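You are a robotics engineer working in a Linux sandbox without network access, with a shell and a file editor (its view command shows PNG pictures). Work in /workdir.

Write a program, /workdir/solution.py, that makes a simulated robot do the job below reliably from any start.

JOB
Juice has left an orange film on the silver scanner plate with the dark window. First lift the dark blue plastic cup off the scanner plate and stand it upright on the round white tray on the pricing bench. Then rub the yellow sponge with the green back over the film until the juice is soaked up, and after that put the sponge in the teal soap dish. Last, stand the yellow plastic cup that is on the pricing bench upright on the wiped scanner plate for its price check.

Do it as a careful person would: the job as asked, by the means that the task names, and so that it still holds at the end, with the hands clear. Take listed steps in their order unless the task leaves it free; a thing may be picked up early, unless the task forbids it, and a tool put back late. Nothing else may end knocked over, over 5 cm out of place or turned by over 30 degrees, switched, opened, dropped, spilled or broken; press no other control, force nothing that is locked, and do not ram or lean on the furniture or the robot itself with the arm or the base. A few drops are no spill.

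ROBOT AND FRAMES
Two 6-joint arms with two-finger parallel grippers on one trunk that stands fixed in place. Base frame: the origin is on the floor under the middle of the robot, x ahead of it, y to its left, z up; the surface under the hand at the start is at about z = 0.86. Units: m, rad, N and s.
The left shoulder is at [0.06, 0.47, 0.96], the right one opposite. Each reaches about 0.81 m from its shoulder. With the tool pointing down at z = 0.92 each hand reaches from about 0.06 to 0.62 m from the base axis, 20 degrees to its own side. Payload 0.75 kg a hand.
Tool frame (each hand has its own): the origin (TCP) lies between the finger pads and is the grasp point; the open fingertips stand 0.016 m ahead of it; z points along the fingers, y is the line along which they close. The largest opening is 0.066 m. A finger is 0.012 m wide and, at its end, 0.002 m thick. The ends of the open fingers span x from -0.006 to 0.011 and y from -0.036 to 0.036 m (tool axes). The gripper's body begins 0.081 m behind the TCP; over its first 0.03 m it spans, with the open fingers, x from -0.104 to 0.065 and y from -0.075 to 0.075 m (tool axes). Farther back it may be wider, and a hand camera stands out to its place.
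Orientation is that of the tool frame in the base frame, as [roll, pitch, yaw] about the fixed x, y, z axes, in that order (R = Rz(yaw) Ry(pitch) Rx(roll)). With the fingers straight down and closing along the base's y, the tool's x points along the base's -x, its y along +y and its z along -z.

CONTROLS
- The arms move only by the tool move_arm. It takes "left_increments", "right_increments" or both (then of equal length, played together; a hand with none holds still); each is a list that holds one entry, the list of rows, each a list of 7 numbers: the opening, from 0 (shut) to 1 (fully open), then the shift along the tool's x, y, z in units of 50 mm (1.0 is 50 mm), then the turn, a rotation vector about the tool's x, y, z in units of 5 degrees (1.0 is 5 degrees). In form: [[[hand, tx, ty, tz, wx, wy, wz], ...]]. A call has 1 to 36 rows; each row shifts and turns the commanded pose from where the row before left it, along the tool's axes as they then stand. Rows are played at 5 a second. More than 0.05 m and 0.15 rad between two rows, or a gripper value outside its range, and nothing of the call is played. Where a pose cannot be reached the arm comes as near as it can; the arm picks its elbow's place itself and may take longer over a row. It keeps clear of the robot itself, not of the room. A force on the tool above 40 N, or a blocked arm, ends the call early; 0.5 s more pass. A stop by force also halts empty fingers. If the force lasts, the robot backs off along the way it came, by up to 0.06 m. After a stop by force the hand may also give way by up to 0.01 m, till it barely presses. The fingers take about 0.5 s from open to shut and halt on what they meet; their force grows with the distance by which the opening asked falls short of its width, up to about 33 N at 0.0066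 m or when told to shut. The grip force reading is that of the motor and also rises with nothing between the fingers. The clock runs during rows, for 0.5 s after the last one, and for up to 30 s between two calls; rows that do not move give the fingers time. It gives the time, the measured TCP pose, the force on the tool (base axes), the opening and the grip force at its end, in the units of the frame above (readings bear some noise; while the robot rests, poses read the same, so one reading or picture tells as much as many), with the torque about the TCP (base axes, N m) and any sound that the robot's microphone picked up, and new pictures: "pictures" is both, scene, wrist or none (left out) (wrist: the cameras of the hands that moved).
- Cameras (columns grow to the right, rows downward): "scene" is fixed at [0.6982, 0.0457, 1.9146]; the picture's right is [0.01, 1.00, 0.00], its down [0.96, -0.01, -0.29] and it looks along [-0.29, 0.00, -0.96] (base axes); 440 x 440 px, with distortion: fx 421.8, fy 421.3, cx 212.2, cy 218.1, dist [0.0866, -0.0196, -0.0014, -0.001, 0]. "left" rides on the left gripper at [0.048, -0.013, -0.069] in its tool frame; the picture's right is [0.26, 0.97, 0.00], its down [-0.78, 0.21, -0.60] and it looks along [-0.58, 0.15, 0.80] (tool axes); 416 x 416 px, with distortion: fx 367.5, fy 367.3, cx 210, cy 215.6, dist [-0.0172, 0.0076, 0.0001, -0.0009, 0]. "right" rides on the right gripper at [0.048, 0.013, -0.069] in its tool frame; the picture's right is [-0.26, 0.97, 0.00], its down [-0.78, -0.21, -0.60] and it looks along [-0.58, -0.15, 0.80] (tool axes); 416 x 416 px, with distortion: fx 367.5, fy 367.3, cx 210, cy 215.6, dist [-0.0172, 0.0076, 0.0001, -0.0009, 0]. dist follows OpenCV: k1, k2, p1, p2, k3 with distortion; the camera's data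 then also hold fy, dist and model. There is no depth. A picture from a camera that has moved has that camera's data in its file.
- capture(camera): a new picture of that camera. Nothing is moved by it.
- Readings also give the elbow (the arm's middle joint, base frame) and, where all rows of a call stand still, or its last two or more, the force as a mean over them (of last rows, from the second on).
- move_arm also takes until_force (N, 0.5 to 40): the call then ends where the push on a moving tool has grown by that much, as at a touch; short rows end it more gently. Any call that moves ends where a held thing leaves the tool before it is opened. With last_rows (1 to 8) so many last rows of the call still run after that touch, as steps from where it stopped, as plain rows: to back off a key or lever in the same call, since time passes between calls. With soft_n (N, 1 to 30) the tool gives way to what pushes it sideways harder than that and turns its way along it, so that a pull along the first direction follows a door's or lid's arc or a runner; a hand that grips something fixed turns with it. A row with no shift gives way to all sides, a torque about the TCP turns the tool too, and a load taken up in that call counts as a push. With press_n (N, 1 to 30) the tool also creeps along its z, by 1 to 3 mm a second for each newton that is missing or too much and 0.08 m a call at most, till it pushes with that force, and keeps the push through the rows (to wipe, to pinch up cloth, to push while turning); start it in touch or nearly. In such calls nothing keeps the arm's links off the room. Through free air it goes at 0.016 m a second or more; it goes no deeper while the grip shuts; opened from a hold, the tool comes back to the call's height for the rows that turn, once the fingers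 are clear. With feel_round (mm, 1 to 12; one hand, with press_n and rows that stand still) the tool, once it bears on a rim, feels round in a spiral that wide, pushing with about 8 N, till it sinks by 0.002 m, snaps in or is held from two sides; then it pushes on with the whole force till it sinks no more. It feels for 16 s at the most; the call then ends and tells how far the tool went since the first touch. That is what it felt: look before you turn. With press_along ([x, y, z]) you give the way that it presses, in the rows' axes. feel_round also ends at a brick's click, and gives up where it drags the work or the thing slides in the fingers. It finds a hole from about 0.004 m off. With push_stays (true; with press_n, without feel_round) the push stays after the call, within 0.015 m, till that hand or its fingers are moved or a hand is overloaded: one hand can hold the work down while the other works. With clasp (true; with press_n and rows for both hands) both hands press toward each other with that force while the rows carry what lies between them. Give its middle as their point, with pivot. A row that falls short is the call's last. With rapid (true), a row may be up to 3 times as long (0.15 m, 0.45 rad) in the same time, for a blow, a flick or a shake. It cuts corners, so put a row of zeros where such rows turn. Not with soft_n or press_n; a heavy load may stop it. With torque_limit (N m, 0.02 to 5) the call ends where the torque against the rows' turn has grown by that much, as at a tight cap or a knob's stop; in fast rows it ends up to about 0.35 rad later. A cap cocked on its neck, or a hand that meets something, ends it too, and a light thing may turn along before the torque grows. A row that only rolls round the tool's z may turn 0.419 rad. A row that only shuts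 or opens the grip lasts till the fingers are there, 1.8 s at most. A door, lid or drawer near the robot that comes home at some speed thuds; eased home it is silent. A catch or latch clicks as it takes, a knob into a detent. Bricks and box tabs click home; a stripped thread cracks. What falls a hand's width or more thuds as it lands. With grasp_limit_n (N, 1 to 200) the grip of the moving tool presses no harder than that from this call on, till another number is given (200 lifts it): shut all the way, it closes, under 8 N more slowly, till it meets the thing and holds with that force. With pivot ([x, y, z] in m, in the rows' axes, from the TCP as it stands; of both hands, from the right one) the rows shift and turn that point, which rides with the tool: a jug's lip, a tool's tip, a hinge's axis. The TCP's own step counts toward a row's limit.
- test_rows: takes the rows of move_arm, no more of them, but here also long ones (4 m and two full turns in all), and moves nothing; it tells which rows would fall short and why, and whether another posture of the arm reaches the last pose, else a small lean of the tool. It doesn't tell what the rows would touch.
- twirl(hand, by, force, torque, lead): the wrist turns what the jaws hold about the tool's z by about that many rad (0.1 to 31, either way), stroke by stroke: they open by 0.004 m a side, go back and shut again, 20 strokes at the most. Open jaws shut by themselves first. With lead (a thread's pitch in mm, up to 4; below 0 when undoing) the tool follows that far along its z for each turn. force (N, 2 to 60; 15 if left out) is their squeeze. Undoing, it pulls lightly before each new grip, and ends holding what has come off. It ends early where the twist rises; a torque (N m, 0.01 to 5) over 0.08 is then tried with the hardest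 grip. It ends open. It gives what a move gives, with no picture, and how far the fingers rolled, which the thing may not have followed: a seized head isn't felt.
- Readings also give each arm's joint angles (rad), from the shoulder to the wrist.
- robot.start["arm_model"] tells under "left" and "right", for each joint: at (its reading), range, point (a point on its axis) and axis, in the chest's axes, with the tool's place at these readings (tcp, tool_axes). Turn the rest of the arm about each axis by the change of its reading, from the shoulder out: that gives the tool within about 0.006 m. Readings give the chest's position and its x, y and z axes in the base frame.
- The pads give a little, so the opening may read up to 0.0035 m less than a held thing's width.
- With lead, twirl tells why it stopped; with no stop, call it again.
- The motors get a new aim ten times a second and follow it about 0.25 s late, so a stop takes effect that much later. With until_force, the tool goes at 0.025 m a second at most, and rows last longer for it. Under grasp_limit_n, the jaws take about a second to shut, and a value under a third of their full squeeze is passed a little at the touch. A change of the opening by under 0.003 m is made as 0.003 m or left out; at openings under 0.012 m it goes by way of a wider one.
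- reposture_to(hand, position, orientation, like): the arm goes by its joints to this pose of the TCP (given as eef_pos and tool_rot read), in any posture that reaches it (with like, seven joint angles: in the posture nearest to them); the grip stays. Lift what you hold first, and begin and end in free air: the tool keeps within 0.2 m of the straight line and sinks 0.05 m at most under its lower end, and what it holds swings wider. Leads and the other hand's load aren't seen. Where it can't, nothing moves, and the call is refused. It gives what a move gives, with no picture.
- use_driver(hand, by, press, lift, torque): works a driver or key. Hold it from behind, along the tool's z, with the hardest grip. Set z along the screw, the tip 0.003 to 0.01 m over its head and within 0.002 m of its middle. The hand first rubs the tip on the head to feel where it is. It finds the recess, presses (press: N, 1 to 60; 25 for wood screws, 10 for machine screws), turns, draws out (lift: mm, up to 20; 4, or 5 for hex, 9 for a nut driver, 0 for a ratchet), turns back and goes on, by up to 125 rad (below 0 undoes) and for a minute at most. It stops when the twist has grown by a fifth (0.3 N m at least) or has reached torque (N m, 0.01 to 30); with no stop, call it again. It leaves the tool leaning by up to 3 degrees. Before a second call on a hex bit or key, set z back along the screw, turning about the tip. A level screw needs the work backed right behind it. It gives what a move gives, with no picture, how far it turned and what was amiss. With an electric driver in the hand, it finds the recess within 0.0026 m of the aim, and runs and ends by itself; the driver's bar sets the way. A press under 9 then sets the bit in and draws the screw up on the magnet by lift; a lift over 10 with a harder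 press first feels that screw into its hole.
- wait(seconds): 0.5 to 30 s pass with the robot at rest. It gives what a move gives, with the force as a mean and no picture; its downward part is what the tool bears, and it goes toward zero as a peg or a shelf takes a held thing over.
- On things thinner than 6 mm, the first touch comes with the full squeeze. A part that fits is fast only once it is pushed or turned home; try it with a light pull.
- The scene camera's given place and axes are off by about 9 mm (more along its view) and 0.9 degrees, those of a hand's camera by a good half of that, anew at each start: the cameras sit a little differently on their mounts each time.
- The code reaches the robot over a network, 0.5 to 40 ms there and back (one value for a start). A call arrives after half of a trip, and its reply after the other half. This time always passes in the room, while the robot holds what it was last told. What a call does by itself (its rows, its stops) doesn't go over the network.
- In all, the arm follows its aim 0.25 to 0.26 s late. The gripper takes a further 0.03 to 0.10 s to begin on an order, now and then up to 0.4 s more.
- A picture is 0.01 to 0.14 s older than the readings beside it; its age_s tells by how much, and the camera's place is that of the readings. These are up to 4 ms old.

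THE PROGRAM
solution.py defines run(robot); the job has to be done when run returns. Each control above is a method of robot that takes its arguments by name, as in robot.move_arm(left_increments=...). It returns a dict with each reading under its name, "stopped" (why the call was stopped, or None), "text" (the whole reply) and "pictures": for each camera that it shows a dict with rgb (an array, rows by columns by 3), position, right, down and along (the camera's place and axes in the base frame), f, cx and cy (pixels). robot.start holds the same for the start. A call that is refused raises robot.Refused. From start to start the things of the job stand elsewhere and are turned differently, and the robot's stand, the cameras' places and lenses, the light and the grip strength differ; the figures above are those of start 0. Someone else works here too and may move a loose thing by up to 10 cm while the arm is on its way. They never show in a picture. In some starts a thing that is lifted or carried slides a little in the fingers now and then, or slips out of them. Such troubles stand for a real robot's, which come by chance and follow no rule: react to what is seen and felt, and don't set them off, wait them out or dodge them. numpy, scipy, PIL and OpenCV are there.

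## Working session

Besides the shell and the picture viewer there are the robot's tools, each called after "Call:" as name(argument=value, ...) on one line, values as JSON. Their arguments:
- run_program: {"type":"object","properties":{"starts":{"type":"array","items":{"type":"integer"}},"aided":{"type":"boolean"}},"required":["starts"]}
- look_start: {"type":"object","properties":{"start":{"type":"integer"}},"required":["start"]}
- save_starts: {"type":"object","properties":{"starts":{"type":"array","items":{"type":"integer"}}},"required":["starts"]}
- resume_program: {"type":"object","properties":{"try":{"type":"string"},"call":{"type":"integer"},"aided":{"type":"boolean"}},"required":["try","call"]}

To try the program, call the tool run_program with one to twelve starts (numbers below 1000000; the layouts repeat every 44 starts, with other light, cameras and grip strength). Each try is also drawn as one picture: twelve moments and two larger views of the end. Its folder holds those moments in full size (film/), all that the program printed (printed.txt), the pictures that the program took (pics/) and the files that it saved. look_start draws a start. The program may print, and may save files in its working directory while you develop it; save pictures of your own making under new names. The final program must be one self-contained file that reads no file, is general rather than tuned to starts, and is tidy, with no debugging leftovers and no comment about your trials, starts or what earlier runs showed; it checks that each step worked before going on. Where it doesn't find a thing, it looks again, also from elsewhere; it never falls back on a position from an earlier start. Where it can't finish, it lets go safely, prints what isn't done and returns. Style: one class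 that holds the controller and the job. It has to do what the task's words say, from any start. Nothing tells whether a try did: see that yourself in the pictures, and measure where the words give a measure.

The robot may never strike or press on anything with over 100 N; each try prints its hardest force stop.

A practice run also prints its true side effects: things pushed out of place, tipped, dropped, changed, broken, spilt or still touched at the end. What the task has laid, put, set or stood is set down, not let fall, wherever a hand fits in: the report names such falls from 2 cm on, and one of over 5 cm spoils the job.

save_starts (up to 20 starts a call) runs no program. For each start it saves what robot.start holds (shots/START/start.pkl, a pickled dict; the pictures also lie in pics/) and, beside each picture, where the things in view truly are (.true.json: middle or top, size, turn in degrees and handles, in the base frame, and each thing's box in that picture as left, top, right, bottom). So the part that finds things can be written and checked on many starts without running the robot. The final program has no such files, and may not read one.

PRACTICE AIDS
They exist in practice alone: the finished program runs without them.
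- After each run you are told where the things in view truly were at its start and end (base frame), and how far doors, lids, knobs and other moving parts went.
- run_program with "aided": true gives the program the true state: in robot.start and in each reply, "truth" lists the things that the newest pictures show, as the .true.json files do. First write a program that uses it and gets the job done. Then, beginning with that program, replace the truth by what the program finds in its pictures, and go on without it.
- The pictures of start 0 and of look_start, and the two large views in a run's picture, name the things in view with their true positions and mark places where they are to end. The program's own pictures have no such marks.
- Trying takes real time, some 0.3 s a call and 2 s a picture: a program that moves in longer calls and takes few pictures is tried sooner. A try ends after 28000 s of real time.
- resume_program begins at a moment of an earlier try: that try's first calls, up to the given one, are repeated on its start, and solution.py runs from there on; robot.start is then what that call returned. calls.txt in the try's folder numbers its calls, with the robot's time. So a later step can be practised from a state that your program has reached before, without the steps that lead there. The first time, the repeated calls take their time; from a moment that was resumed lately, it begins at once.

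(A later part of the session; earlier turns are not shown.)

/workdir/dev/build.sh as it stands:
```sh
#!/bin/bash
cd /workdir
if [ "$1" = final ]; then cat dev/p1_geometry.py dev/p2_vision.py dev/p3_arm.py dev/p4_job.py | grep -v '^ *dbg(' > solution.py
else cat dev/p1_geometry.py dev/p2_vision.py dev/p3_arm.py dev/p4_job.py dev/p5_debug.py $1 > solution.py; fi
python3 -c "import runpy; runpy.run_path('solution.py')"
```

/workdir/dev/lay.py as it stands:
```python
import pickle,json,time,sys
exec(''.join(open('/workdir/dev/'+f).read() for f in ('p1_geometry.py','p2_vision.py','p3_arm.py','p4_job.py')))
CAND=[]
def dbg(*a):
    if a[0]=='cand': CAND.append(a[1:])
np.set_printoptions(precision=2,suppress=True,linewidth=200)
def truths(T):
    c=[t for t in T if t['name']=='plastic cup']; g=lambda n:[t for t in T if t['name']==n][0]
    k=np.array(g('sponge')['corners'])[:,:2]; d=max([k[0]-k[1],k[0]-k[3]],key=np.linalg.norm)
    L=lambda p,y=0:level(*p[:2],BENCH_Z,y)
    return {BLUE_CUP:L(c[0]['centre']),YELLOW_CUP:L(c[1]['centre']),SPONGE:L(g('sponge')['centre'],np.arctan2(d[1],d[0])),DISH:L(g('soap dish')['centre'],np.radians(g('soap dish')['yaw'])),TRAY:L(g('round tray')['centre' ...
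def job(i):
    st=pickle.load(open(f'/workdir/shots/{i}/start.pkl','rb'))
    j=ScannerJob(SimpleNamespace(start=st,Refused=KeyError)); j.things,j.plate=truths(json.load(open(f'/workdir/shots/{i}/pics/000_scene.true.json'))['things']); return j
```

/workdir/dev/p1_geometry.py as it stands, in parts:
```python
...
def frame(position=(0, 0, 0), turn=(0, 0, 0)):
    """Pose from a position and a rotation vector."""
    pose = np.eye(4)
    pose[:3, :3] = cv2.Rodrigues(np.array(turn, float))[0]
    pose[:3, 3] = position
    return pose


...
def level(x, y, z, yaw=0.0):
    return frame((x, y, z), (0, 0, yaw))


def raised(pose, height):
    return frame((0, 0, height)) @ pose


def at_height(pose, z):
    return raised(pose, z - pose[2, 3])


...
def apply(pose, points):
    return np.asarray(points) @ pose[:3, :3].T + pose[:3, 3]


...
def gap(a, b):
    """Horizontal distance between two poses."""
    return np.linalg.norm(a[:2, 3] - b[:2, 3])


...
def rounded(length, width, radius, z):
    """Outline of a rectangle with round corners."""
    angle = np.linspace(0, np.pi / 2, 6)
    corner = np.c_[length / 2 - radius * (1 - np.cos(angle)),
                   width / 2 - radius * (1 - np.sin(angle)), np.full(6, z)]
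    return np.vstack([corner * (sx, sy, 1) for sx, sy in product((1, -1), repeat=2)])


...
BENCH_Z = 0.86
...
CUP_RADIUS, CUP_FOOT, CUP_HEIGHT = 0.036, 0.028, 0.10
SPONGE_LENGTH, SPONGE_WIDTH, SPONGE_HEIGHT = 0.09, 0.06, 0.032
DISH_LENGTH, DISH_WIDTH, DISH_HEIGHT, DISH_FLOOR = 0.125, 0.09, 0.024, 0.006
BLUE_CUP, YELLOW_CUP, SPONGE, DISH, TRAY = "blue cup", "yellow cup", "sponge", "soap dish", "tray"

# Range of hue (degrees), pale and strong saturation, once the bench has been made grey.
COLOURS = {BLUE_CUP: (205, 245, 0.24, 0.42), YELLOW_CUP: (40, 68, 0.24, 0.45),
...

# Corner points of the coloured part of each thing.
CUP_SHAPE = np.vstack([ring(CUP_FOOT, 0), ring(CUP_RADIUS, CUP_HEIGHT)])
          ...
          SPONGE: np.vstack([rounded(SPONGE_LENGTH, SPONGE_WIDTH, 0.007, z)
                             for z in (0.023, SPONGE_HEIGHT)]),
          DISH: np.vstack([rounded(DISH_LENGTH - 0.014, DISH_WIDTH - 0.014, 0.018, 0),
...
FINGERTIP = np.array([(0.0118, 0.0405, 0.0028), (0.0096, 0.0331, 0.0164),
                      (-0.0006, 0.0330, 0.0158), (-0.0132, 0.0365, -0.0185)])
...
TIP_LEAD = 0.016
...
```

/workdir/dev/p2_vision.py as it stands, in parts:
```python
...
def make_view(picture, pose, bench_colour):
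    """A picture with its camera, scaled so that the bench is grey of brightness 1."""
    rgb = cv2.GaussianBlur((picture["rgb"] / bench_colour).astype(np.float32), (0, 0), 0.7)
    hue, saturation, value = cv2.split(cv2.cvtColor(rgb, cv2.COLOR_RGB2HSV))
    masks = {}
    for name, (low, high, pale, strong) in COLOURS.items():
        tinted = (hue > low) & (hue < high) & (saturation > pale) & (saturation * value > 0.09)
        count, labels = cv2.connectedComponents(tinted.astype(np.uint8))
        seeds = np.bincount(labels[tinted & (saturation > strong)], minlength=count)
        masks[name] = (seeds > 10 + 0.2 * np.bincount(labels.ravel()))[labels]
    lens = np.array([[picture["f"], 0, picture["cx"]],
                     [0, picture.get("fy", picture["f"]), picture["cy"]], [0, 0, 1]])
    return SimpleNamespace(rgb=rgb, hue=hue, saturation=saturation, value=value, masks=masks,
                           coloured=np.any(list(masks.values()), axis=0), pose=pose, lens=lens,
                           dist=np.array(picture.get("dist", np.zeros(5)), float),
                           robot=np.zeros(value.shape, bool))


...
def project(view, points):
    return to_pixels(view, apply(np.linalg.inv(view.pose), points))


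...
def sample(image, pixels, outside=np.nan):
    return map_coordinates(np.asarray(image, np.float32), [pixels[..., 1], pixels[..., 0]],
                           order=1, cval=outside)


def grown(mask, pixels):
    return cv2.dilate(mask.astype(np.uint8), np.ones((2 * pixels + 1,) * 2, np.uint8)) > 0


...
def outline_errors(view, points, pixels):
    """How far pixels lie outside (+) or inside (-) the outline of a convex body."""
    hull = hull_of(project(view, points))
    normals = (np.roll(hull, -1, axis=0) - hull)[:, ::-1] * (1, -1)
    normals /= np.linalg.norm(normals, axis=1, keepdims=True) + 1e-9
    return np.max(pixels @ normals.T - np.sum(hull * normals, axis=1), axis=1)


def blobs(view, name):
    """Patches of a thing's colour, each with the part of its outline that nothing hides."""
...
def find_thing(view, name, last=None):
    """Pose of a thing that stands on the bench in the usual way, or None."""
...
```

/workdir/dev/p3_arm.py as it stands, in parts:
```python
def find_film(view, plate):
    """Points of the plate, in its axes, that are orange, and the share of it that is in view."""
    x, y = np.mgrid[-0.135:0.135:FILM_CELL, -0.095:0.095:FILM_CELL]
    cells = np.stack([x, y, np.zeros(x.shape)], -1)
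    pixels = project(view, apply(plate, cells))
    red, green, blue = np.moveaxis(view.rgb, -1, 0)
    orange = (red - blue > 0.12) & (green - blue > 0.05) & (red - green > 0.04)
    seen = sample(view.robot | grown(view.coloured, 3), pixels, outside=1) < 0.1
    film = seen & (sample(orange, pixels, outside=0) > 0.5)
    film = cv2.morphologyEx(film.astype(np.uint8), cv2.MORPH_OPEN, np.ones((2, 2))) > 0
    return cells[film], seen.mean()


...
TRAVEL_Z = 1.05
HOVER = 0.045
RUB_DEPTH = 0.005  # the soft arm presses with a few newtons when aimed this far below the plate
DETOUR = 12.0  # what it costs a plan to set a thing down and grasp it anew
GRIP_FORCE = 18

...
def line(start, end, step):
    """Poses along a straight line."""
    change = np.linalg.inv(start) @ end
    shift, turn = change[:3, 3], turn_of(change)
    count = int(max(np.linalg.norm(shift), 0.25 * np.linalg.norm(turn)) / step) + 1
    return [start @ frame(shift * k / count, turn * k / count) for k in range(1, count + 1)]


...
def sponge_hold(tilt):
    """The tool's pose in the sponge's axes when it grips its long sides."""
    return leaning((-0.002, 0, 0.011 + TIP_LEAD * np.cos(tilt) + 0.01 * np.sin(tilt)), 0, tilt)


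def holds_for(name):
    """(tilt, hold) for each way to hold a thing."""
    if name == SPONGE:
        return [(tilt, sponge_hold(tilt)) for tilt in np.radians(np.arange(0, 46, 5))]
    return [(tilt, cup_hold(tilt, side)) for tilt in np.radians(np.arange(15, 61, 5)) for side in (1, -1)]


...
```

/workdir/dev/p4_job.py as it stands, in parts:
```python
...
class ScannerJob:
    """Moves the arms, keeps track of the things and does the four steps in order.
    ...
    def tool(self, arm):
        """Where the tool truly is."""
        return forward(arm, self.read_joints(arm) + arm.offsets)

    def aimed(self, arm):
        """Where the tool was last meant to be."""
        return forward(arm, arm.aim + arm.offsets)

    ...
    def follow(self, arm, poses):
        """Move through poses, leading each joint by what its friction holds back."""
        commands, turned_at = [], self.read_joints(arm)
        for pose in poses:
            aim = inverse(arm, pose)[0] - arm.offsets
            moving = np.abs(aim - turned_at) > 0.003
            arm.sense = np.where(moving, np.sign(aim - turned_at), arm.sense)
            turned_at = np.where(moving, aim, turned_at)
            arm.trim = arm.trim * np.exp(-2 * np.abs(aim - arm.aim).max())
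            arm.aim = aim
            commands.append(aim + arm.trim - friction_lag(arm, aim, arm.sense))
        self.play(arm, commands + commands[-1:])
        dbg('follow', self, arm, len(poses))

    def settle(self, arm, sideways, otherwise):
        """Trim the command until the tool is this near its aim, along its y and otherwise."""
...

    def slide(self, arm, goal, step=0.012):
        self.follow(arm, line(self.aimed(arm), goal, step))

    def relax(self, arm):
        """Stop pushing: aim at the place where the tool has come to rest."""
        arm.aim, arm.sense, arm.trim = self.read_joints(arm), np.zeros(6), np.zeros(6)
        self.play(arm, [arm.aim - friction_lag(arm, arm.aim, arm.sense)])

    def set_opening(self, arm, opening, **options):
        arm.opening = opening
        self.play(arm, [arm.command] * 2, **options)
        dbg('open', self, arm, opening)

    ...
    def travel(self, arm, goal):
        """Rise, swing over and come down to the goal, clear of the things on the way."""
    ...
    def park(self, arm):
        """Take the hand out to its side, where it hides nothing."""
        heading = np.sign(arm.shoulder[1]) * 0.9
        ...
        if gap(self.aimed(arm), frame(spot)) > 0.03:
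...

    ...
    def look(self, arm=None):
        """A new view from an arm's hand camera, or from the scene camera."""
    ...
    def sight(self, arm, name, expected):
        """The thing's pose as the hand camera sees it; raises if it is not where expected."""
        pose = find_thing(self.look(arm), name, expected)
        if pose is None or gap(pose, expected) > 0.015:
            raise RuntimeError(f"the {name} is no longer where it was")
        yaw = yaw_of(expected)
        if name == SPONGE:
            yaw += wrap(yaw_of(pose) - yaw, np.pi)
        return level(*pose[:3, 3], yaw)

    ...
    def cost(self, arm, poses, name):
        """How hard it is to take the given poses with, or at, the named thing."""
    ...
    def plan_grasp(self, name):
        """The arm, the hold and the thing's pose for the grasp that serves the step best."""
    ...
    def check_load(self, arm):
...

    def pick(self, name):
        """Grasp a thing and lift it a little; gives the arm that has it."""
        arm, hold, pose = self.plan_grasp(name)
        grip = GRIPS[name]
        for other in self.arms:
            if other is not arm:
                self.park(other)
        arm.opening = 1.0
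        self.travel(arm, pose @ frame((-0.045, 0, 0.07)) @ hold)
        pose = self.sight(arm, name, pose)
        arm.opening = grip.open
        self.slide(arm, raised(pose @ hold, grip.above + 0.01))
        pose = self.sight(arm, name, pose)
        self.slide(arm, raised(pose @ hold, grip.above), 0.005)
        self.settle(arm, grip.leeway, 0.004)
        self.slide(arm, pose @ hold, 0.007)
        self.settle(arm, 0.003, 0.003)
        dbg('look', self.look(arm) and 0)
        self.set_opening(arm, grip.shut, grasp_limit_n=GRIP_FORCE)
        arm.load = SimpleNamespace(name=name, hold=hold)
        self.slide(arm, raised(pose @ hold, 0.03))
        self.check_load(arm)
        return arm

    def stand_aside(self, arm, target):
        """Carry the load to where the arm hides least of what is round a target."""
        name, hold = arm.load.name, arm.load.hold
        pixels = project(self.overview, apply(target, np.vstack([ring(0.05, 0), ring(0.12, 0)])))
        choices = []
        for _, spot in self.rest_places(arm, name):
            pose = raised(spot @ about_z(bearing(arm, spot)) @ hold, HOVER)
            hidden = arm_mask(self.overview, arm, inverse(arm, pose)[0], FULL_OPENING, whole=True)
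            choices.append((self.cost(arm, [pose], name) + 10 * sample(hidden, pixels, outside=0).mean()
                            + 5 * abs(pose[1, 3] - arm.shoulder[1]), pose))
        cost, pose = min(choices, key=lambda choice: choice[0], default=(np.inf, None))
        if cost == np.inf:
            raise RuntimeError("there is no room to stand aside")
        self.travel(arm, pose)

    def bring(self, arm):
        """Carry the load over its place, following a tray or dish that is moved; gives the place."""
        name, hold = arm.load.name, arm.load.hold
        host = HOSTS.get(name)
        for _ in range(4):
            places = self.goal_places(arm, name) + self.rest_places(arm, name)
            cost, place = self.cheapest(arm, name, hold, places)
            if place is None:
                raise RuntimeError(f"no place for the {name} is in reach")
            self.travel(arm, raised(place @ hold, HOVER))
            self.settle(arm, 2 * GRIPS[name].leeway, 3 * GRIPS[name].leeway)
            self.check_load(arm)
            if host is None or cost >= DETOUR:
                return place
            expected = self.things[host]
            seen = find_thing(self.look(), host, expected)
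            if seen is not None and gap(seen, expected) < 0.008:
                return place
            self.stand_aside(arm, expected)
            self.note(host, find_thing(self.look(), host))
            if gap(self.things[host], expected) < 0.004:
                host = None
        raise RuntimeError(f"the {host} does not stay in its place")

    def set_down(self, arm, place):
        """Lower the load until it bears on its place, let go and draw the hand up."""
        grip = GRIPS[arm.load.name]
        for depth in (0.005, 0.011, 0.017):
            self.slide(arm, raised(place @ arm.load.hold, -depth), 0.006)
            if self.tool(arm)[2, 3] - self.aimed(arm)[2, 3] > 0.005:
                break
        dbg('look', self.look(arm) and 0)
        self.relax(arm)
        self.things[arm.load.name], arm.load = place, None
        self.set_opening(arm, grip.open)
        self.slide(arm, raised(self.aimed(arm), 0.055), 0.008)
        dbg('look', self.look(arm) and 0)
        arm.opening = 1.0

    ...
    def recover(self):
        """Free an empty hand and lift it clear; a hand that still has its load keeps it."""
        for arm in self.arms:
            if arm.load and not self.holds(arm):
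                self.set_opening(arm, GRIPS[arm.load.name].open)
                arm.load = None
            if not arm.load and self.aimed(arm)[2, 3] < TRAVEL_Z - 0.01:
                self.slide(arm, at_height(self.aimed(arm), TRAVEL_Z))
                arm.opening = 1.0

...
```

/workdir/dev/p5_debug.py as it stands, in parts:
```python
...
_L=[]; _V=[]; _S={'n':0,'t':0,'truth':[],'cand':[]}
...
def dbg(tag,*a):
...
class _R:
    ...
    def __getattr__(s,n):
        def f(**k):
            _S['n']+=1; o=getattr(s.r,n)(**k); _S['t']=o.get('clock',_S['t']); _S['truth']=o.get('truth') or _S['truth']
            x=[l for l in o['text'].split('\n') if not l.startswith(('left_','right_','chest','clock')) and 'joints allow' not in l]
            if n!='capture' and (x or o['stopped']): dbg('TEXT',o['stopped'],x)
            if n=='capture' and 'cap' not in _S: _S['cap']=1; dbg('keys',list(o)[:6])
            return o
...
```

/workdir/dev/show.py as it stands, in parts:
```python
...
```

```bash
cd /workdir; for s in 0 1 2 3 5 6; do echo "== $s"; grep -E 'shut|TROUBLE|TEXT|holds|film|DONE' runs/007_start$s/log.txt | cut -c1-130 | head -24; done
```

```text
== 0
shut 0.55
48 127s holds 0.957 (561 111 890 y-36)
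50 134s holds 0.948 (326 -155 907 y-87)
66 169s film [442 772] [[-0.089, -0.021, 0.0] [-0.033, 0.053, 0.0]]
76 184s holds 0.763 (281 186 892 y-97)
79 192s holds 0.777 (572 141 888 y-13)
90 210s holds 0.75 (602 132 887 y-13)
99 232s film [0 30 0] [[-0.071, 0.033, 0.0] [-0.067, 0.053, 0.0]]
102 244s holds 0.808 (420 241 906 y-32)
104 248s holds 0.775 (582 185 887 y-12)
115 261s holds 0.767 (579 185 887 y-12)
124 282s film [0 24 0] [[-0.071, 0.035, 0.0] [-0.067, 0.053, 0.0]]
127 294s holds 0.808 (418 238 905 y-33)
129 299s holds 0.734 (581 187 887 y-12)
140 311s holds 0.793 (579 188 886 y-12)
149 332s film [0 16 6] [[-0.071, 0.009, 0.0] [0.067, 0.053, 0.0]]
152 344s holds 0.808 (419 238 907 y-33)
168 394s TROUBLE the sponge is no longer where it was
176 429s TROUBLE the sponge is no longer where it was
184 463s TROUBLE the sponge is no longer where it was
192 497s TROUBLE the sponge is no longer where it was
== 1
shut 0.55
46 127s holds 0.97 (546 -19 890 y63)
48 134s holds 0.967 (326 -292 913 y33)
64 166s film [0 775] [[-0.089, -0.017, 0.0] [-0.035, 0.055, 0.0]]
74 181s TEXT stopped in row 2 (left hand): the held thing left the tool; the commanded pose is now the measured one [stopped in ro
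74 181s TROUBLE left arm: stopped in row 2 (left hand): the held thing left the tool; the commanded pose is now the measured one
75 182s TEXT stopped in row 2 (left hand): the held thing left the tool; the commanded pose is now the measured one [stopped in ro
75 182s TROUBLE left arm: stopped in row 2 (left hand): the held thing left the tool; the commanded pose is now the measured one
91 221s holds 0.456 (314 23 893 y-109)
91 221s TROUBLE the sponge is not in the hand
92 221s holds 0.424 (314 23 893 y-109)
109 259s holds 0.411 (310 22 891 y-112)
109 259s TROUBLE the sponge is not in the hand
110 259s holds 0.353 (310 22 891 y-112)
127 298s TEXT stopped in row 4 (left hand): the held thing left the tool; the commanded pose is now the measured one [stopped in r
127 298s TROUBLE left arm: stopped in row 4 (left hand): the held thing left the tool; the commanded pose is now the measured one
128 298s holds 0.0924 (306 23 889 y-117)
144 336s TEXT stopped in row 2 (left hand): the held thing left the tool; the commanded pose is now the measured one [stopped in r
144 336s TROUBLE left arm: stopped in row 2 (left hand): the held thing left the tool; the commanded pose is now the measured one
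145 336s holds 0.259 (300 24 873 y-113)
162 376s holds 0.399 (299 26 892 y-113)
162 376s TROUBLE the sponge is not in the hand
163 376s holds 0.422 (299 26 892 y-113)
179 414s TEXT stopped in row 4 (left hand): the held thing left the tool; the commanded pose is now the measured one [stopped in r
== 2
shut 0.42
48 118s holds 0.825 (557 142 890 y-33)
51 127s holds 0.788 (324 -135 906 y-46)
67 162s film [646 782] [[-0.089, -0.019, 0.0] [-0.033, 0.057, 0.0]]
77 177s holds 0.748 (315 134 890 y-48)
79 183s holds 0.714 (560 199 884 y-25)
90 201s holds 0.751 (601 179 884 y-25)
99 224s film [0 276 18] [[-0.071, -0.015, 0.0] [0.065, 0.057, 0.0]]
102 236s holds 0.755 (299 280 905 y-39)
125 295s TEXT stopped in row 4 (left hand): the held thing left the tool; the commanded pose is now the measured one [stopped in r
125 295s TROUBLE left arm: stopped in row 4 (left hand): the held thing left the tool; the commanded pose is now the measured one
126 295s holds 0.198 (380 38 887 y-0)
143 339s holds 0.576 (381 37 888 y-2)
143 339s TROUBLE the sponge is not in the hand
144 339s holds 0.588 (381 37 888 y-2)
162 386s TEXT stopped in row 2 (left hand): the held thing left the tool; the commanded pose is now the measured one [stopped in r
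162 386s TROUBLE left arm: stopped in row 2 (left hand): the held thing left the tool; the commanded pose is now the measured one
163 388s TEXT stopped in row 5 (left hand): the held thing left the tool; the commanded pose is now the measured one [stopped in r
163 388s TROUBLE left arm: stopped in row 5 (left hand): the held thing left the tool; the commanded pose is now the measured one
179 428s holds 0.553 (368 4 890 y-36)
179 428s TROUBLE the sponge is not in the hand
180 428s holds 0.546 (368 4 890 y-36)
198 470s holds 0.484 (366 10 894 y-35)
198 470s TROUBLE the sponge is not in the hand
== 3
shut 0.42
47 120s holds 0.953 (569 151 889 y-32)
50 130s holds 0.931 (308 -149 906 y-48)
67 168s film [333 779] [[-0.089, -0.017, 0.0] [-0.033, 0.055, 0.0]]
78 187s TEXT stopped in row 4 (left hand): the held thing left the tool; the commanded pose is now the measured one [stopped in ro
78 187s TROUBLE left arm: stopped in row 4 (left hand): the held thing left the tool; the commanded pose is now the measured one
79 187s holds 0.274 (283 111 887 y7)
95 229s TEXT stopped in row 4 (left hand): the held thing left the tool; the commanded pose is now the measured one [stopped in ro
95 229s TROUBLE left arm: stopped in row 4 (left hand): the held thing left the tool; the commanded pose is now the measured one
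96 229s holds 0.534 (281 107 889 y1)
112 272s TEXT stopped in row 4 (left hand): the held thing left the tool; the commanded pose is now the measured one [stopped in r
112 272s TROUBLE left arm: stopped in row 4 (left hand): the held thing left the tool; the commanded pose is now the measured one
113 272s holds 0.459 (279 103 890 y7)
129 314s TEXT stopped in row 4 (left hand): the held thing left the tool; the commanded pose is now the measured one [stopped in r
129 314s TROUBLE left arm: stopped in row 4 (left hand): the held thing left the tool; the commanded pose is now the measured one
130 314s holds 0.516 (278 97 888 y9)
145 357s TEXT stopped in row 2 (left hand): the held thing left the tool; the commanded pose is now the measured one [stopped in r
145 357s TROUBLE left arm: stopped in row 2 (left hand): the held thing left the tool; the commanded pose is now the measured one
146 359s TEXT stopped in row 4 (left hand): the held thing left the tool; the commanded pose is now the measured one [stopped in r
146 359s TROUBLE left arm: stopped in row 4 (left hand): the held thing left the tool; the commanded pose is now the measured one
148 370s TEXT None [heard: thud]
150 376s TROUBLE the sponge was not found
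== 5
shut 0.55
49 129s holds 0.94 (561 86 889 y-38)
52 138s holds 0.922 (312 -190 909 y-49)
70 176s film [30 795] [[-0.089, -0.017, 0.0] [-0.033, 0.055, 0.0]]
78 190s TEXT stopped in row 2 (left hand): the held thing left the tool; the commanded pose is now the measured one [stopped in ro
78 190s TROUBLE left arm: stopped in row 2 (left hand): the held thing left the tool; the commanded pose is now the measured one
80 201s TEXT None [heard: thud]
92 223s TEXT stopped in row 1 (left hand): the held thing left the tool; the commanded pose is now the measured one [stopped in ro
92 223s TROUBLE left arm: stopped in row 1 (left hand): the held thing left the tool; the commanded pose is now the measured one
106 255s TEXT stopped in row 2 (left hand): the held thing left the tool; the commanded pose is now the measured one [stopped in r
106 255s TROUBLE left arm: stopped in row 2 (left hand): the held thing left the tool; the commanded pose is now the measured one
107 256s TEXT stopped in row 4 (left hand): the held thing left the tool; the commanded pose is now the measured one [stopped in r
107 256s TROUBLE left arm: stopped in row 4 (left hand): the held thing left the tool; the commanded pose is now the measured one
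121 287s TEXT stopped in row 2 (left hand): the held thing left the tool; the commanded pose is now the measured one [stopped in r
121 287s TROUBLE left arm: stopped in row 2 (left hand): the held thing left the tool; the commanded pose is now the measured one
122 289s TEXT stopped in row 4 (left hand): the held thing left the tool; the commanded pose is now the measured one [stopped in r
122 289s TROUBLE left arm: stopped in row 4 (left hand): the held thing left the tool; the commanded pose is now the measured one
135 319s TEXT stopped in row 2 (left hand): the held thing left the tool; the commanded pose is now the measured one [stopped in r
135 319s TROUBLE left arm: stopped in row 2 (left hand): the held thing left the tool; the commanded pose is now the measured one
136 322s TEXT stopped in row 11 (left hand): the held thing left the tool; the commanded pose is now the measured one [stopped in 
136 322s TROUBLE left arm: stopped in row 11 (left hand): the held thing left the tool; the commanded pose is now the measured one
== 6
shut 0.55
46 122s holds 0.938 (580 -119 889 y55)
48 129s holds 0.893 (398 -364 909 y37)
64 158s film [679 777] [[-0.089, -0.017, 0.0] [-0.033, 0.057, 0.0]]
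76 176s TEXT stopped in row 2 (right hand): the held thing left the tool; the commanded pose is now the measured one [stopped in r
76 176s TROUBLE right arm: stopped in row 2 (right hand): the held thing left the tool; the commanded pose is now the measured one
78 188s TEXT None [heard: thud]
80 194s TROUBLE the sponge was not found
```

```bash
cd /workdir; awk '$1>=66 && $1<=79' runs/007_start5/log.txt | cut -c1-120; echo; awk '$1>=67 && $1<=77' runs/007_start0/log.txt | cut -c1-120; echo;  awk '$1>=74 && $1<=79' runs/007_start3/log.txt | cut -c1-120; echo; awk '$1>=71 && $1<=75 || $1>=87 && $1<=92' runs/007_start1/log.txt | cut -c1-120;
```

```text
66 163s view #21 scene 
68 175s follow l 48 (470 197 1052 y-29) e[-0.2 1.8 1.5] r0.4 F[-18 12 -8] w65.9/0
70 176s view #22 left 
70 176s film [30 795] [[-0.089, -0.017, 0.0] [-0.033, 0.055, 0.0]]
71 183s follow l 31 (481 241 958 y-116) e[-2.7 -1.1 -1.6] r0.4 F[2 0 6] w65.9/0
72 183s view #23 left 
72 183s find sponge [0.97] (462 203 864 y-117)
73 185s follow l 5 (463 206 928 y-116) e[-0.6 -0.2 -0.8] r0.4 F[3 0 6] w65.9/0
74 185s view #24 left 
74 185s find sponge [0.99] (463 202 864 y-117)
75 186s follow l 2 (463 205 919 y-117) e[0.1 -0.9 -0.3] r0.2 F[2 -1 5] w65.9/0
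76 188s follow l 4 (464 202 896 y-117) e[1.8 0.9 2.3] r0.7 F[4 -1 8] w65.9/0
77 188s view #25 left sp(462 196 879 top900)
77 188s look 0
78 190s TEXT stopped in row 2 (left hand): the held thing left the tool; the commanded pose is now the measured one [sto
78 190s TROUBLE left arm: stopped in row 2 (left hand): the held thing left the tool; the commanded pose is now the meas
79 194s follow l 13 (465 205 1050 y-117) e[-3.4 0.2 -0.4] r0.8 F[-16 7 -9] w34.6/1

67 176s follow l 26 (289 230 960 y-97) e[-0.9 0.2 0.7] r0.7 F[2 -1 8] w66.0/0
68 176s view #23 left 
68 176s find sponge [0.96] (283 187 864 y-96)
69 177s follow l 5 (283 190 930 y-96) e[-0.9 -0.3 0.2] r0.2 F[-10 10 -1] w66.0/0
70 177s view #24 left 
70 177s find sponge [1] (283 186 864 y-96)
71 179s follow l 3 (284 187 921 y-97) e[0.1 1.1 1.2] r0.6 F[3 0 7] w66.0/0
72 180s follow l 4 (284 187 894 y-97) e[0.3 0.2 0.4] r0.5 F[0 -1 8] w66.0/0
73 180s view #25 left 
73 180s look 0
74 182s open l 0.55 (284 187 894 y-97) e[0.3 0.2 0.4] r0.5 F[-2 2 7] w37.3/7
75 184s follow l 3 (281 188 921 y-97) e[-0.4 -2.2 -2.5] r0.6 F[-1 1 -11] w37.0/6
76 184s view #26 left sp(280 179 900 top918)
76 184s holds 0.763 (281 186 892 y-97)

74 181s follow l 4 (284 109 894 y6) e[2.5 -1.2 2.0] r0.6 F[0 -3 11] w66.0/0
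75 182s settle l 0 (282 112 890 y6) e[1.0 2.1 -2.2] r0.3 F[3 -8 4] w66.0/0
76 182s view #25 left sp(286 117 881 top905)
76 182s look 0
77 185s open l 0.42 (282 113 890 y6) e[1.0 2.6 -1.9] r0.3 F[2 -4 4] w28.8/9
78 187s TEXT stopped in row 4 (left hand): the held thing left the tool; the commanded pose is now the measured one [sto
78 187s TROUBLE left arm: stopped in row 4 (left hand): the held thing left the tool; the commanded pose is now the meas
79 187s view #26 left sp(286 120 895 top931)
79 187s holds 0.274 (283 111 887 y7)

71 177s settle l 0 (322 33 917 y-128) e[0.8 -0.3 -2.0] r0.3 F[6 -6 0] w66.0/0
72 179s follow l 4 (323 32 895 y-128) e[1.3 1.1 1.7] r0.6 F[3 -2 5] w66.0/0
73 179s view #24 left 
73 179s look 0
74 181s TEXT stopped in row 2 (left hand): the held thing left the tool; the commanded pose is now the measured one [sto
74 181s TROUBLE left arm: stopped in row 2 (left hand): the held thing left the tool; the commanded pose is now the meas
75 182s TEXT stopped in row 2 (left hand): the held thing left the tool; the commanded pose is now the measured one [sto
75 182s TROUBLE left arm: stopped in row 2 (left hand): the held thing left the tool; the commanded pose is now the meas
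87 217s settle l 0 (314 24 892 y-109) e[-0.6 0.1 -0.9] r0.3 F[-11 12 1] w65.7/0
88 217s view #28 left sp(313 17 876 top892)
88 217s look 0
89 219s open l 0.55 (314 24 892 y-109) e[-0.3 0.7 -0.9] r0.5 F[-5 6 2] w37.8/8
90 221s follow l 3 (315 24 923 y-109) e[-0.9 1.1 0.6] r0.5 F[4 -6 -6] w38.0/6
91 221s view #29 left sp(314 16 904 top923)
91 221s holds 0.456 (314 23 893 y-109)
91 221s TROUBLE the sponge is not in the hand
92 221s view #30 left 
92 221s holds 0.424 (314 23 893 y-109)
```

```bash
cd /workdir; python3 dev/show.py 007_start0 /tmp/a3.png 5 280 24 25 26 007_start5:24 007_start5:25 007_start3:24 007_start3:25 007_start3:26 007_start1:23 007_start1:24 007_start1:28 007_start1:29 28 30 31
```

```text
(no output)
```

View /tmp/a3.png

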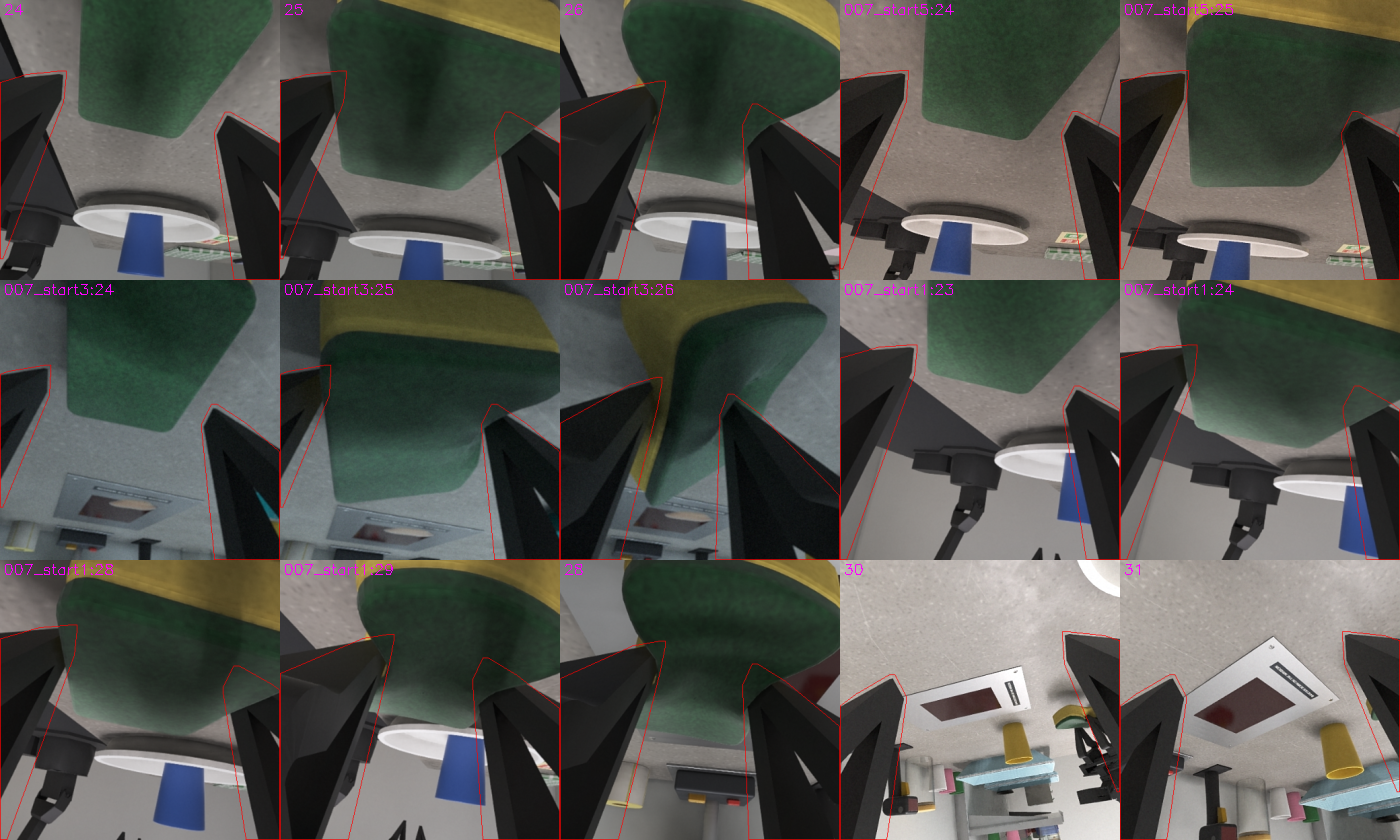

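```bash
cd /workdir; cat > dev/vw.py <<'E'
exec(open('/workdir/dev/lay.py').read())
import glob,re
_C={}
def V(run):
    if run not in _C: _C[run]=pickle.load(open(f'/workdir/runs/{run}/views.pkl','rb'))
    return _C[run]
def view(run,i):
    d=V(run)[i]; v=make_view(d['pic'],d['pose'],d['bench']); v.robot=np.unpackbits(d['robot'])[:v.value.size].reshape(v.value.shape)>0; v.d=d; return v
def before(run,pat):
    """view numbers that precede log lines matching pat"""
    o=[];k=None
    for l in open(f'/workdir/runs/{run}/log.txt'):
        m=re.search(r'view #(\d+)',l)
        if m: k=int(m[1])
        if re.search(pat,l): o.append(k)
    return o
def sheet(ims,out,cols,sz):
    T=[]
    for t,im in ims:
        im=cv2.resize(np.ascontiguousarray(im[...,::-1]),(sz,sz),interpolation=cv2.INTER_AREA); cv2.putText(im,str(t),(3,14),0,.45,(255,0,255),1); T.append(im)
    while len(T)%cols: T.append(T[0]*0)
    cv2.imwrite(out,np.vstack([np.hstack(T[i:i+cols]) for i in range(0,len(T),cols)]))
def outl(im,m,c):
    im=im.copy(); cv2.drawContours(im,cv2.findContours(m.astype(np.uint8),cv2.RETR_LIST,1)[0],-1,c,1); return im
E
cat > /tmp/r.py <<'E'
exec(open('dev/vw.py').read())
ims=[]
for run,i in(('007_start0',30),('007_start2',None),('007_start2',-1),('007_start2',-2),('007_start3',-2)):
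    f=before(run,' film ')
    if i is None: i=f[1]-1
    elif i==-1: i=f[1]
    elif i==-2: i=f[0]
    v=view(run,i); P=v.d['plate']; x,y=np.mgrid[-.14:.14:.001,-.14:.14:.001]
    px=project(v,apply(P,np.stack([x,y,0*x],-1))).astype(np.float32)
    im=cv2.remap(v.d['pic']['rgb'],px[...,0],px[...,1],1); c=find_film(v,P)[0]; m=np.zeros(x.shape,bool); m[tuple(((c[:,:2]+.14)*1000).astype(int).T)]=1
    r=cv2.remap(v.rgb,px[...,0],px[...,1],1)
    print(run,i,np.percentile(r[m],[10,50,90],axis=0).round(2).tolist(),'win',r[150,140],'sil',r[140,60])
    ims.append((i,outl(im,grown(m,2),(0,255,0))))
for run,i in(('007_start1',23),('007_start1',28),('007_start1',29),('007_start0',26),('007_start3',25)):
    v=view(run,i); ims.append((i,outl(v.d['pic']['rgb'],v.masks[SPONGE],(255,0,0))))
    print(run,i,[(int(v.hue[y,220]),round(float(v.saturation[y,220]),2),round(float(v.value[y,220]),2)) for y in(60,100,140,160,200,230,300)])
sheet(ims,'/tmp/a4.png',5,280)
for s in (0,2,3,5,6):
    run=f'007_start{s}'; I=[i for i in before(run,'find sponge') if V(run)[i]['cam']!='scene'][:2]
    vs=[view(run,i) for i in I]; bs=[max(blobs(v,SPONGE),key=lambda b:b.mask.sum()) for v in vs]; g=at_height(find_thing(vs[0],SPONGE),BENCH_Z)
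    def err(c):
        sh=np.vstack([rounded(c[3],c[4],c[7],z) for z in(c[5],c[6])])
        return np.concatenate([outline_errors(v,apply(g@level(c[0],c[1],0,c[2]),sh),b.outline)+.5 for v,b in zip(vs,bs)])
    r=least_squares(err,[0,0,0,.09,.06,.023,.032,.007],x_scale=.01,loss='soft_l1'); print(s,(r.x*1e3).round(1),np.abs(r.fun).mean().round(2))
E
python3 /tmp/r.py
```

```text
007_start0 30 [[0.38, 0.26, 0.2], [0.4, 0.27, 0.22], [0.41, 0.29, 0.25]] win [0.38 0.29 0.29] sil [1.11 1.15 1.2 ]
007_start2 30 [[0.44, 0.31, 0.2], [0.45, 0.31, 0.23], [0.49, 0.39, 0.32]] win [0.39 0.29 0.29] sil [1.18 1.22 1.28]
007_start2 31 [[0.37, 0.21, 0.15], [0.38, 0.22, 0.17], [0.39, 0.23, 0.18]] win [0.46 0.39 0.4 ] sil [1.06 1.1  1.15]
007_start2 22 [[0.82, 0.64, 0.5], [1.1, 0.77, 0.53], [1.33, 1.16, 0.98]] win [0.45 0.36 0.36] sil [1.06 1.11 1.14]
007_start3 22 [[0.82, 0.63, 0.5], [1.1, 0.76, 0.53], [1.32, 1.15, 0.96]] win [0.42 0.34 0.36] sil [1.06 1.1  1.14]
007_start1 23 [(142, 0.34, 0.43), (141, 0.32, 0.5), (144, 0.28, 0.63), (108, 0.03, 0.89), (35, 0.02, 0.92), (13, 0.01, 0.86), (216, 0.07, 0.3)]
007_start1 28 [(140, 0.35, 0.3), (144, 0.34, 0.36), (144, 0.29, 0.33), (140, 0.26, 0.29), (141, 0.21, 0.34), (149, 0.19, 0.53), (205, 0.06, 1.36)]
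007_start1 29 [(141, 0.33, 0.33), (145, 0.3, 0.34), (143, 0.26, 0.33), (143, 0.23, 0.31), (146, 0.22, 0.46), (146, 0.2, 0.7), (101, 0.01, 0.81)]
007_start0 26 [(139, 0.41, 0.31), (140, 0.43, 0.25), (136, 0.37, 0.28), (139, 0.31, 0.25), (139, 0.29, 0.35), (141, 0.25, 0.37), (36, 0.02, 0.35)]
007_start3 25 [(49, 0.54, 0.69), (137, 0.29, 0.29), (140, 0.36, 0.37), (148, 0.33, 0.35), (147, 0.3, 0.39), (145, 0.25, 0.59), (143, 0.24, 0.88)]
0 [-4.7 -0.5  0.5 92.9 62.8 27.7 33.1  7.5] 0.37
2 [ 7.8  1.1 -3.2 97.1 66.5 26.3 28.5  8.6] 0.71
3 [ 6.2  0.6 -2.9 95.4 64.3 27.2 29.7  7.8] 0.38
5 [ -0.3  -0.5   1.3  90.   60.2 -10.8  36.    7.6] 0.79
6 [ 3.9 -0.7 -3.8 87.5 64.6 25.5 29.7  8.1] 2.56
```

View /tmp/a4.png

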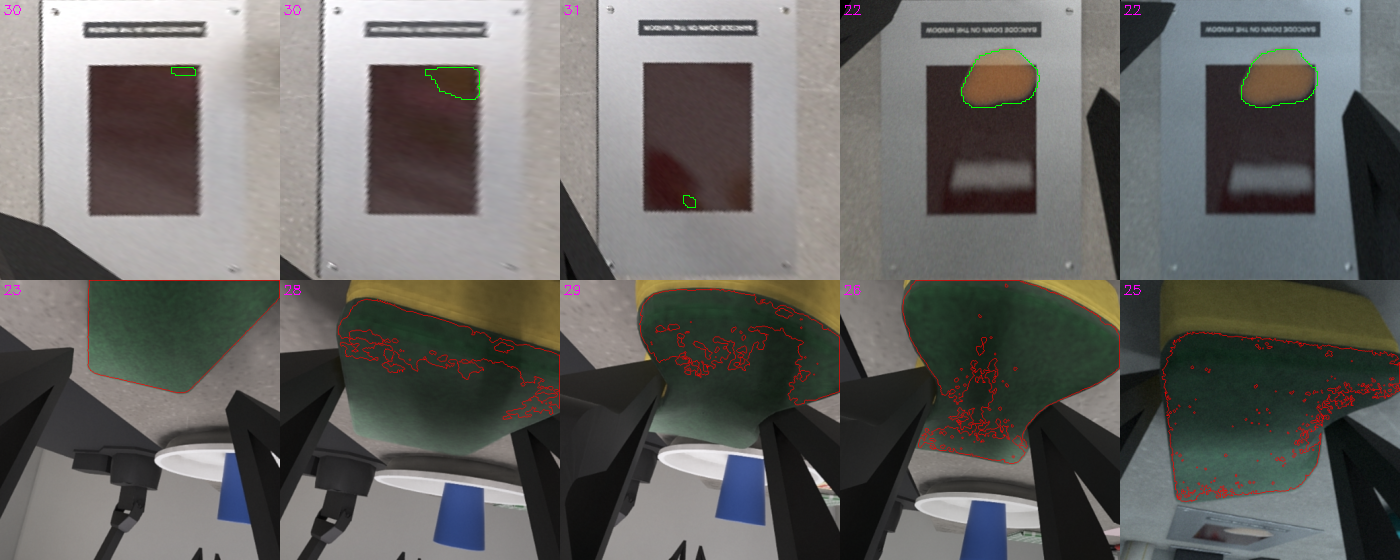

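```bash
cd /workdir; cat > dev/ed.py <<'E'
def sub(f,a,b):
    p='/workdir/dev/'+{1:'p1_geometry.py',2:'p2_vision.py',3:'p3_arm.py',4:'p4_job.py',5:'p5_debug.py'}[f]; s=open(p).read()
    if isinstance(a,tuple):
        i=s.index(a[0]); j=s.index(a[1],i+1) if a[1] else len(s); s=s[:i]+b+s[j:]
    else:
        assert s.count(a)==1,(s.count(a),a); s=s.replace(a,b)
    open(p,'w').write(s)
E
python3 - <<'E'
exec(open('dev/ed.py').read())
sub(1,"0.09, 0.06, 0.032","0.093, 0.063, 0.032")
sub(1,"for z in (0.023, SPONGE_HEIGHT)]","for z in (0.026, SPONGE_HEIGHT)]")
sub(1,("# Range of hue","# Corner points"),'''# Range of hue (degrees), pale and strong saturation and least chroma, once the bench is grey.
COLOURS = {BLUE_CUP: (205, 245, 0.24, 0.42, 0.08), YELLOW_CUP: (40, 68, 0.24, 0.45, 0.09),
           SPONGE: (95, 160, 0.16, 0.25, 0.045), DISH: (168, 198, 0.28, 0.5, 0.09)}

''')
sub(2,"(low, high, pale, strong)","(low, high, pale, strong, chroma)")
sub(2,"saturation * value > 0.09","saturation * value > chroma")
sub(3,"orange = (red - blue > 0.12) &","orange = (red > 0.56) & (red - blue > 0.14) &")
sub(3,("GRIP_FORCE = 18","HOSTS ="),'''
# The opening before a grasp, the squeeze, and how near its aim the tool has to come.
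CUP_GRIP = SimpleNamespace(opening=0.5, force=18, leeway=0.004)
GRIPS = {BLUE_CUP: CUP_GRIP, YELLOW_CUP: CUP_GRIP,
         SPONGE: SimpleNamespace(opening=1.0, force=8, leeway=0.002)}
''')
sub(3,"def holds_for(name):",'''def straddle(hold, side):
    """Tool poses in the sponge's axes that bring the open fingers round it.

    It barely fits between them, so one finger goes down first and pushes it along.
    """
    tips = frame((0, 0, -SPONGE_TIPS)) @ hold
    return [frame((0, side * y, z), (-side * roll, 0, 0)) @ tips
            for y, z, roll in ((0.006, 0.046, 0.25), (0.006, SPONGE_HEIGHT, 0.25),
                               (-0.004, SPONGE_HEIGHT, 0.25), (-0.008, 0.022, 0), (-0.008, SPONGE_TIPS, 0))]


def holds_for(name):''')
sub(3,"(-0.002, 0, 0.011 + TIP_LEAD","(-0.002, 0, SPONGE_TIPS + TIP_LEAD")
sub(3,"HOVER = 0.045\n","HOVER = 0.045\nSPONGE_TIPS = 0.011  # height of the fingertips over the foot of a held sponge\n")
sub(4,("    def pick(","    def stand_aside"),'''    def reach_round_sponge(self, arm, sponge, hold):
        ways = [[sponge @ pose for pose in straddle(hold, side)] for side in (1, -1)]
        above, beside, *onward = min(ways, key=lambda way: self.cost(arm, way, SPONGE))
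        self.slide(arm, above, beside, step=0.007)
        self.settle(arm, 0.004, 0.003)
        dbg('look', self.look(arm) and 0)
        self.slide(arm, *onward, step=0.006)
        self.settle(arm, 0.004, 0.003)
        view = self.look(arm)
        tips = project(view, apply(self.tool(arm), FINGERTIP[1] * np.array([(1, 1, 1), (1, -1, 1)])))
        if sample(grown(view.masks[SPONGE], 2), tips, outside=0).min() < 0.5:
            raise RuntimeError("a finger has not come down beside the sponge")

    def pick(self, name):
        """Grasp a thing and lift it a little; gives the arm that has it."""
        arm, hold, pose = self.plan_grasp(name)
        for other in self.arms:
            if other is not arm:
                self.park(other)
        arm.opening = 1.0
        self.travel(arm, pose @ frame((-0.045, 0, 0.07)) @ hold)
        pose = self.sight(arm, name, pose)
        arm.opening = GRIPS[name].opening
        self.slide(arm, raised(pose @ hold, HOVER))
        self.settle(arm, 0.004, 0.005)
        pose = self.sight(arm, name, pose)
        if name == SPONGE:
            self.reach_round_sponge(arm, pose, hold)
        else:
            self.slide(arm, pose @ hold, step=0.008)
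            self.settle(arm, 0.003, 0.003)
            dbg('look', self.look(arm) and 0)
        arm.load = SimpleNamespace(name=name, hold=hold)
        self.set_opening(arm, 0.0, grasp_limit_n=GRIPS[name].force)
        self.slide(arm, raised(self.aimed(arm), 0.03))
        self.check_load(arm)
        return arm

''')
sub(4,("    def slide(","    def relax"),'''    def slide(self, arm, *goals, step=0.012):
        """Move in straight lines through the goals."""
        ends = [self.aimed(arm), *goals]
        self.follow(arm, [pose for a, b in zip(ends, goals) for pose in line(a, b, step)])

''')
sub(4,"2 * GRIPS[name].leeway, 3 * GRIPS[name].leeway","GRIPS[name].leeway, 2 * GRIPS[name].leeway")
sub(4,"-depth), 0.006)","-depth), step=0.006)")
sub(4,"0.055), 0.008)","0.055), step=0.008)")
sub(4,"self.set_opening(arm, grip.open)","self.set_opening(arm, grip.opening)")
sub(4,"GRIPS[arm.load.name].open)","GRIPS[arm.load.name].opening)")
sub(4,'''        for pose in poses:
            self.slide(arm, raised(pose @ hold, -RUB_DEPTH))
''','''        self.slide(arm, *(raised(pose @ hold, -RUB_DEPTH) for pose in poses))
''')
sub(4,"        if pose is None or gap(pose, expected) > 0.015:","        if pose is None or gap(pose, expected) > 0.02:")
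sub(5,"dbg('TEXT',o['stopped'],x)","dbg('TEXT',(o['stopped'] or str(x))[:110])")
E
cat > dev/x1.py <<'E'
_run=run
_st=ScannerJob.strokes
def _strokes(s,arm,hold):
    c,p=_st(s,arm,hold)
    if arm.load and p and 'once' not in _S:
        _S['once']=1; p=p[3:5]
    return c,p
ScannerJob.strokes=_strokes
def run(robot):
    k=int(round(abs(robot.start['left_eef_pos'][1])*1e4))%3
    GRIPS[SPONGE].force=(6,8,10)[k]; _L.append('shut %s'%GRIPS[SPONGE].force)
    _run(robot)
E
dev/build.sh dev/x1.py; awk '$1>=163 && $1<=168' runs/007_start0/log.txt | cut -c1-150
```

```text
163 377s follow l 65 (222 674 1062 y51) e[0.9 -0.2 -7.8] r1.5 F[9 10 5] w66.0/0
164 377s view #47 scene 
164 377s find soap dish [0.94] (317 339 860 y22)
164 377s find blue cup [0.88] (329 -163 860 y-5)
164 377s find yellow cup [0.97] (582 360 860 y-6)
164 377s find sponge [0.92 0.23 0.24 0.23 0.05 0.05 0.06] (307 41 860 y-0)
164 377s survey tr(336 -184 860 y-0) so(317 339 860 y22) bl(329 -163 866 y-5) ye(582 360 860 y-6) sp(307 41 860 y-0)
164 377s STEP the juice is not wiped up
167 394s follow l 74 (260 40 959 y-0) e[-0.0 -0.5 -0.9] r0.8 F[0 -3 6] w66.0/0
168 394s view #48 left 
168 394s find sponge [] None
168 394s TROUBLE the sponge is no longer where it was
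```

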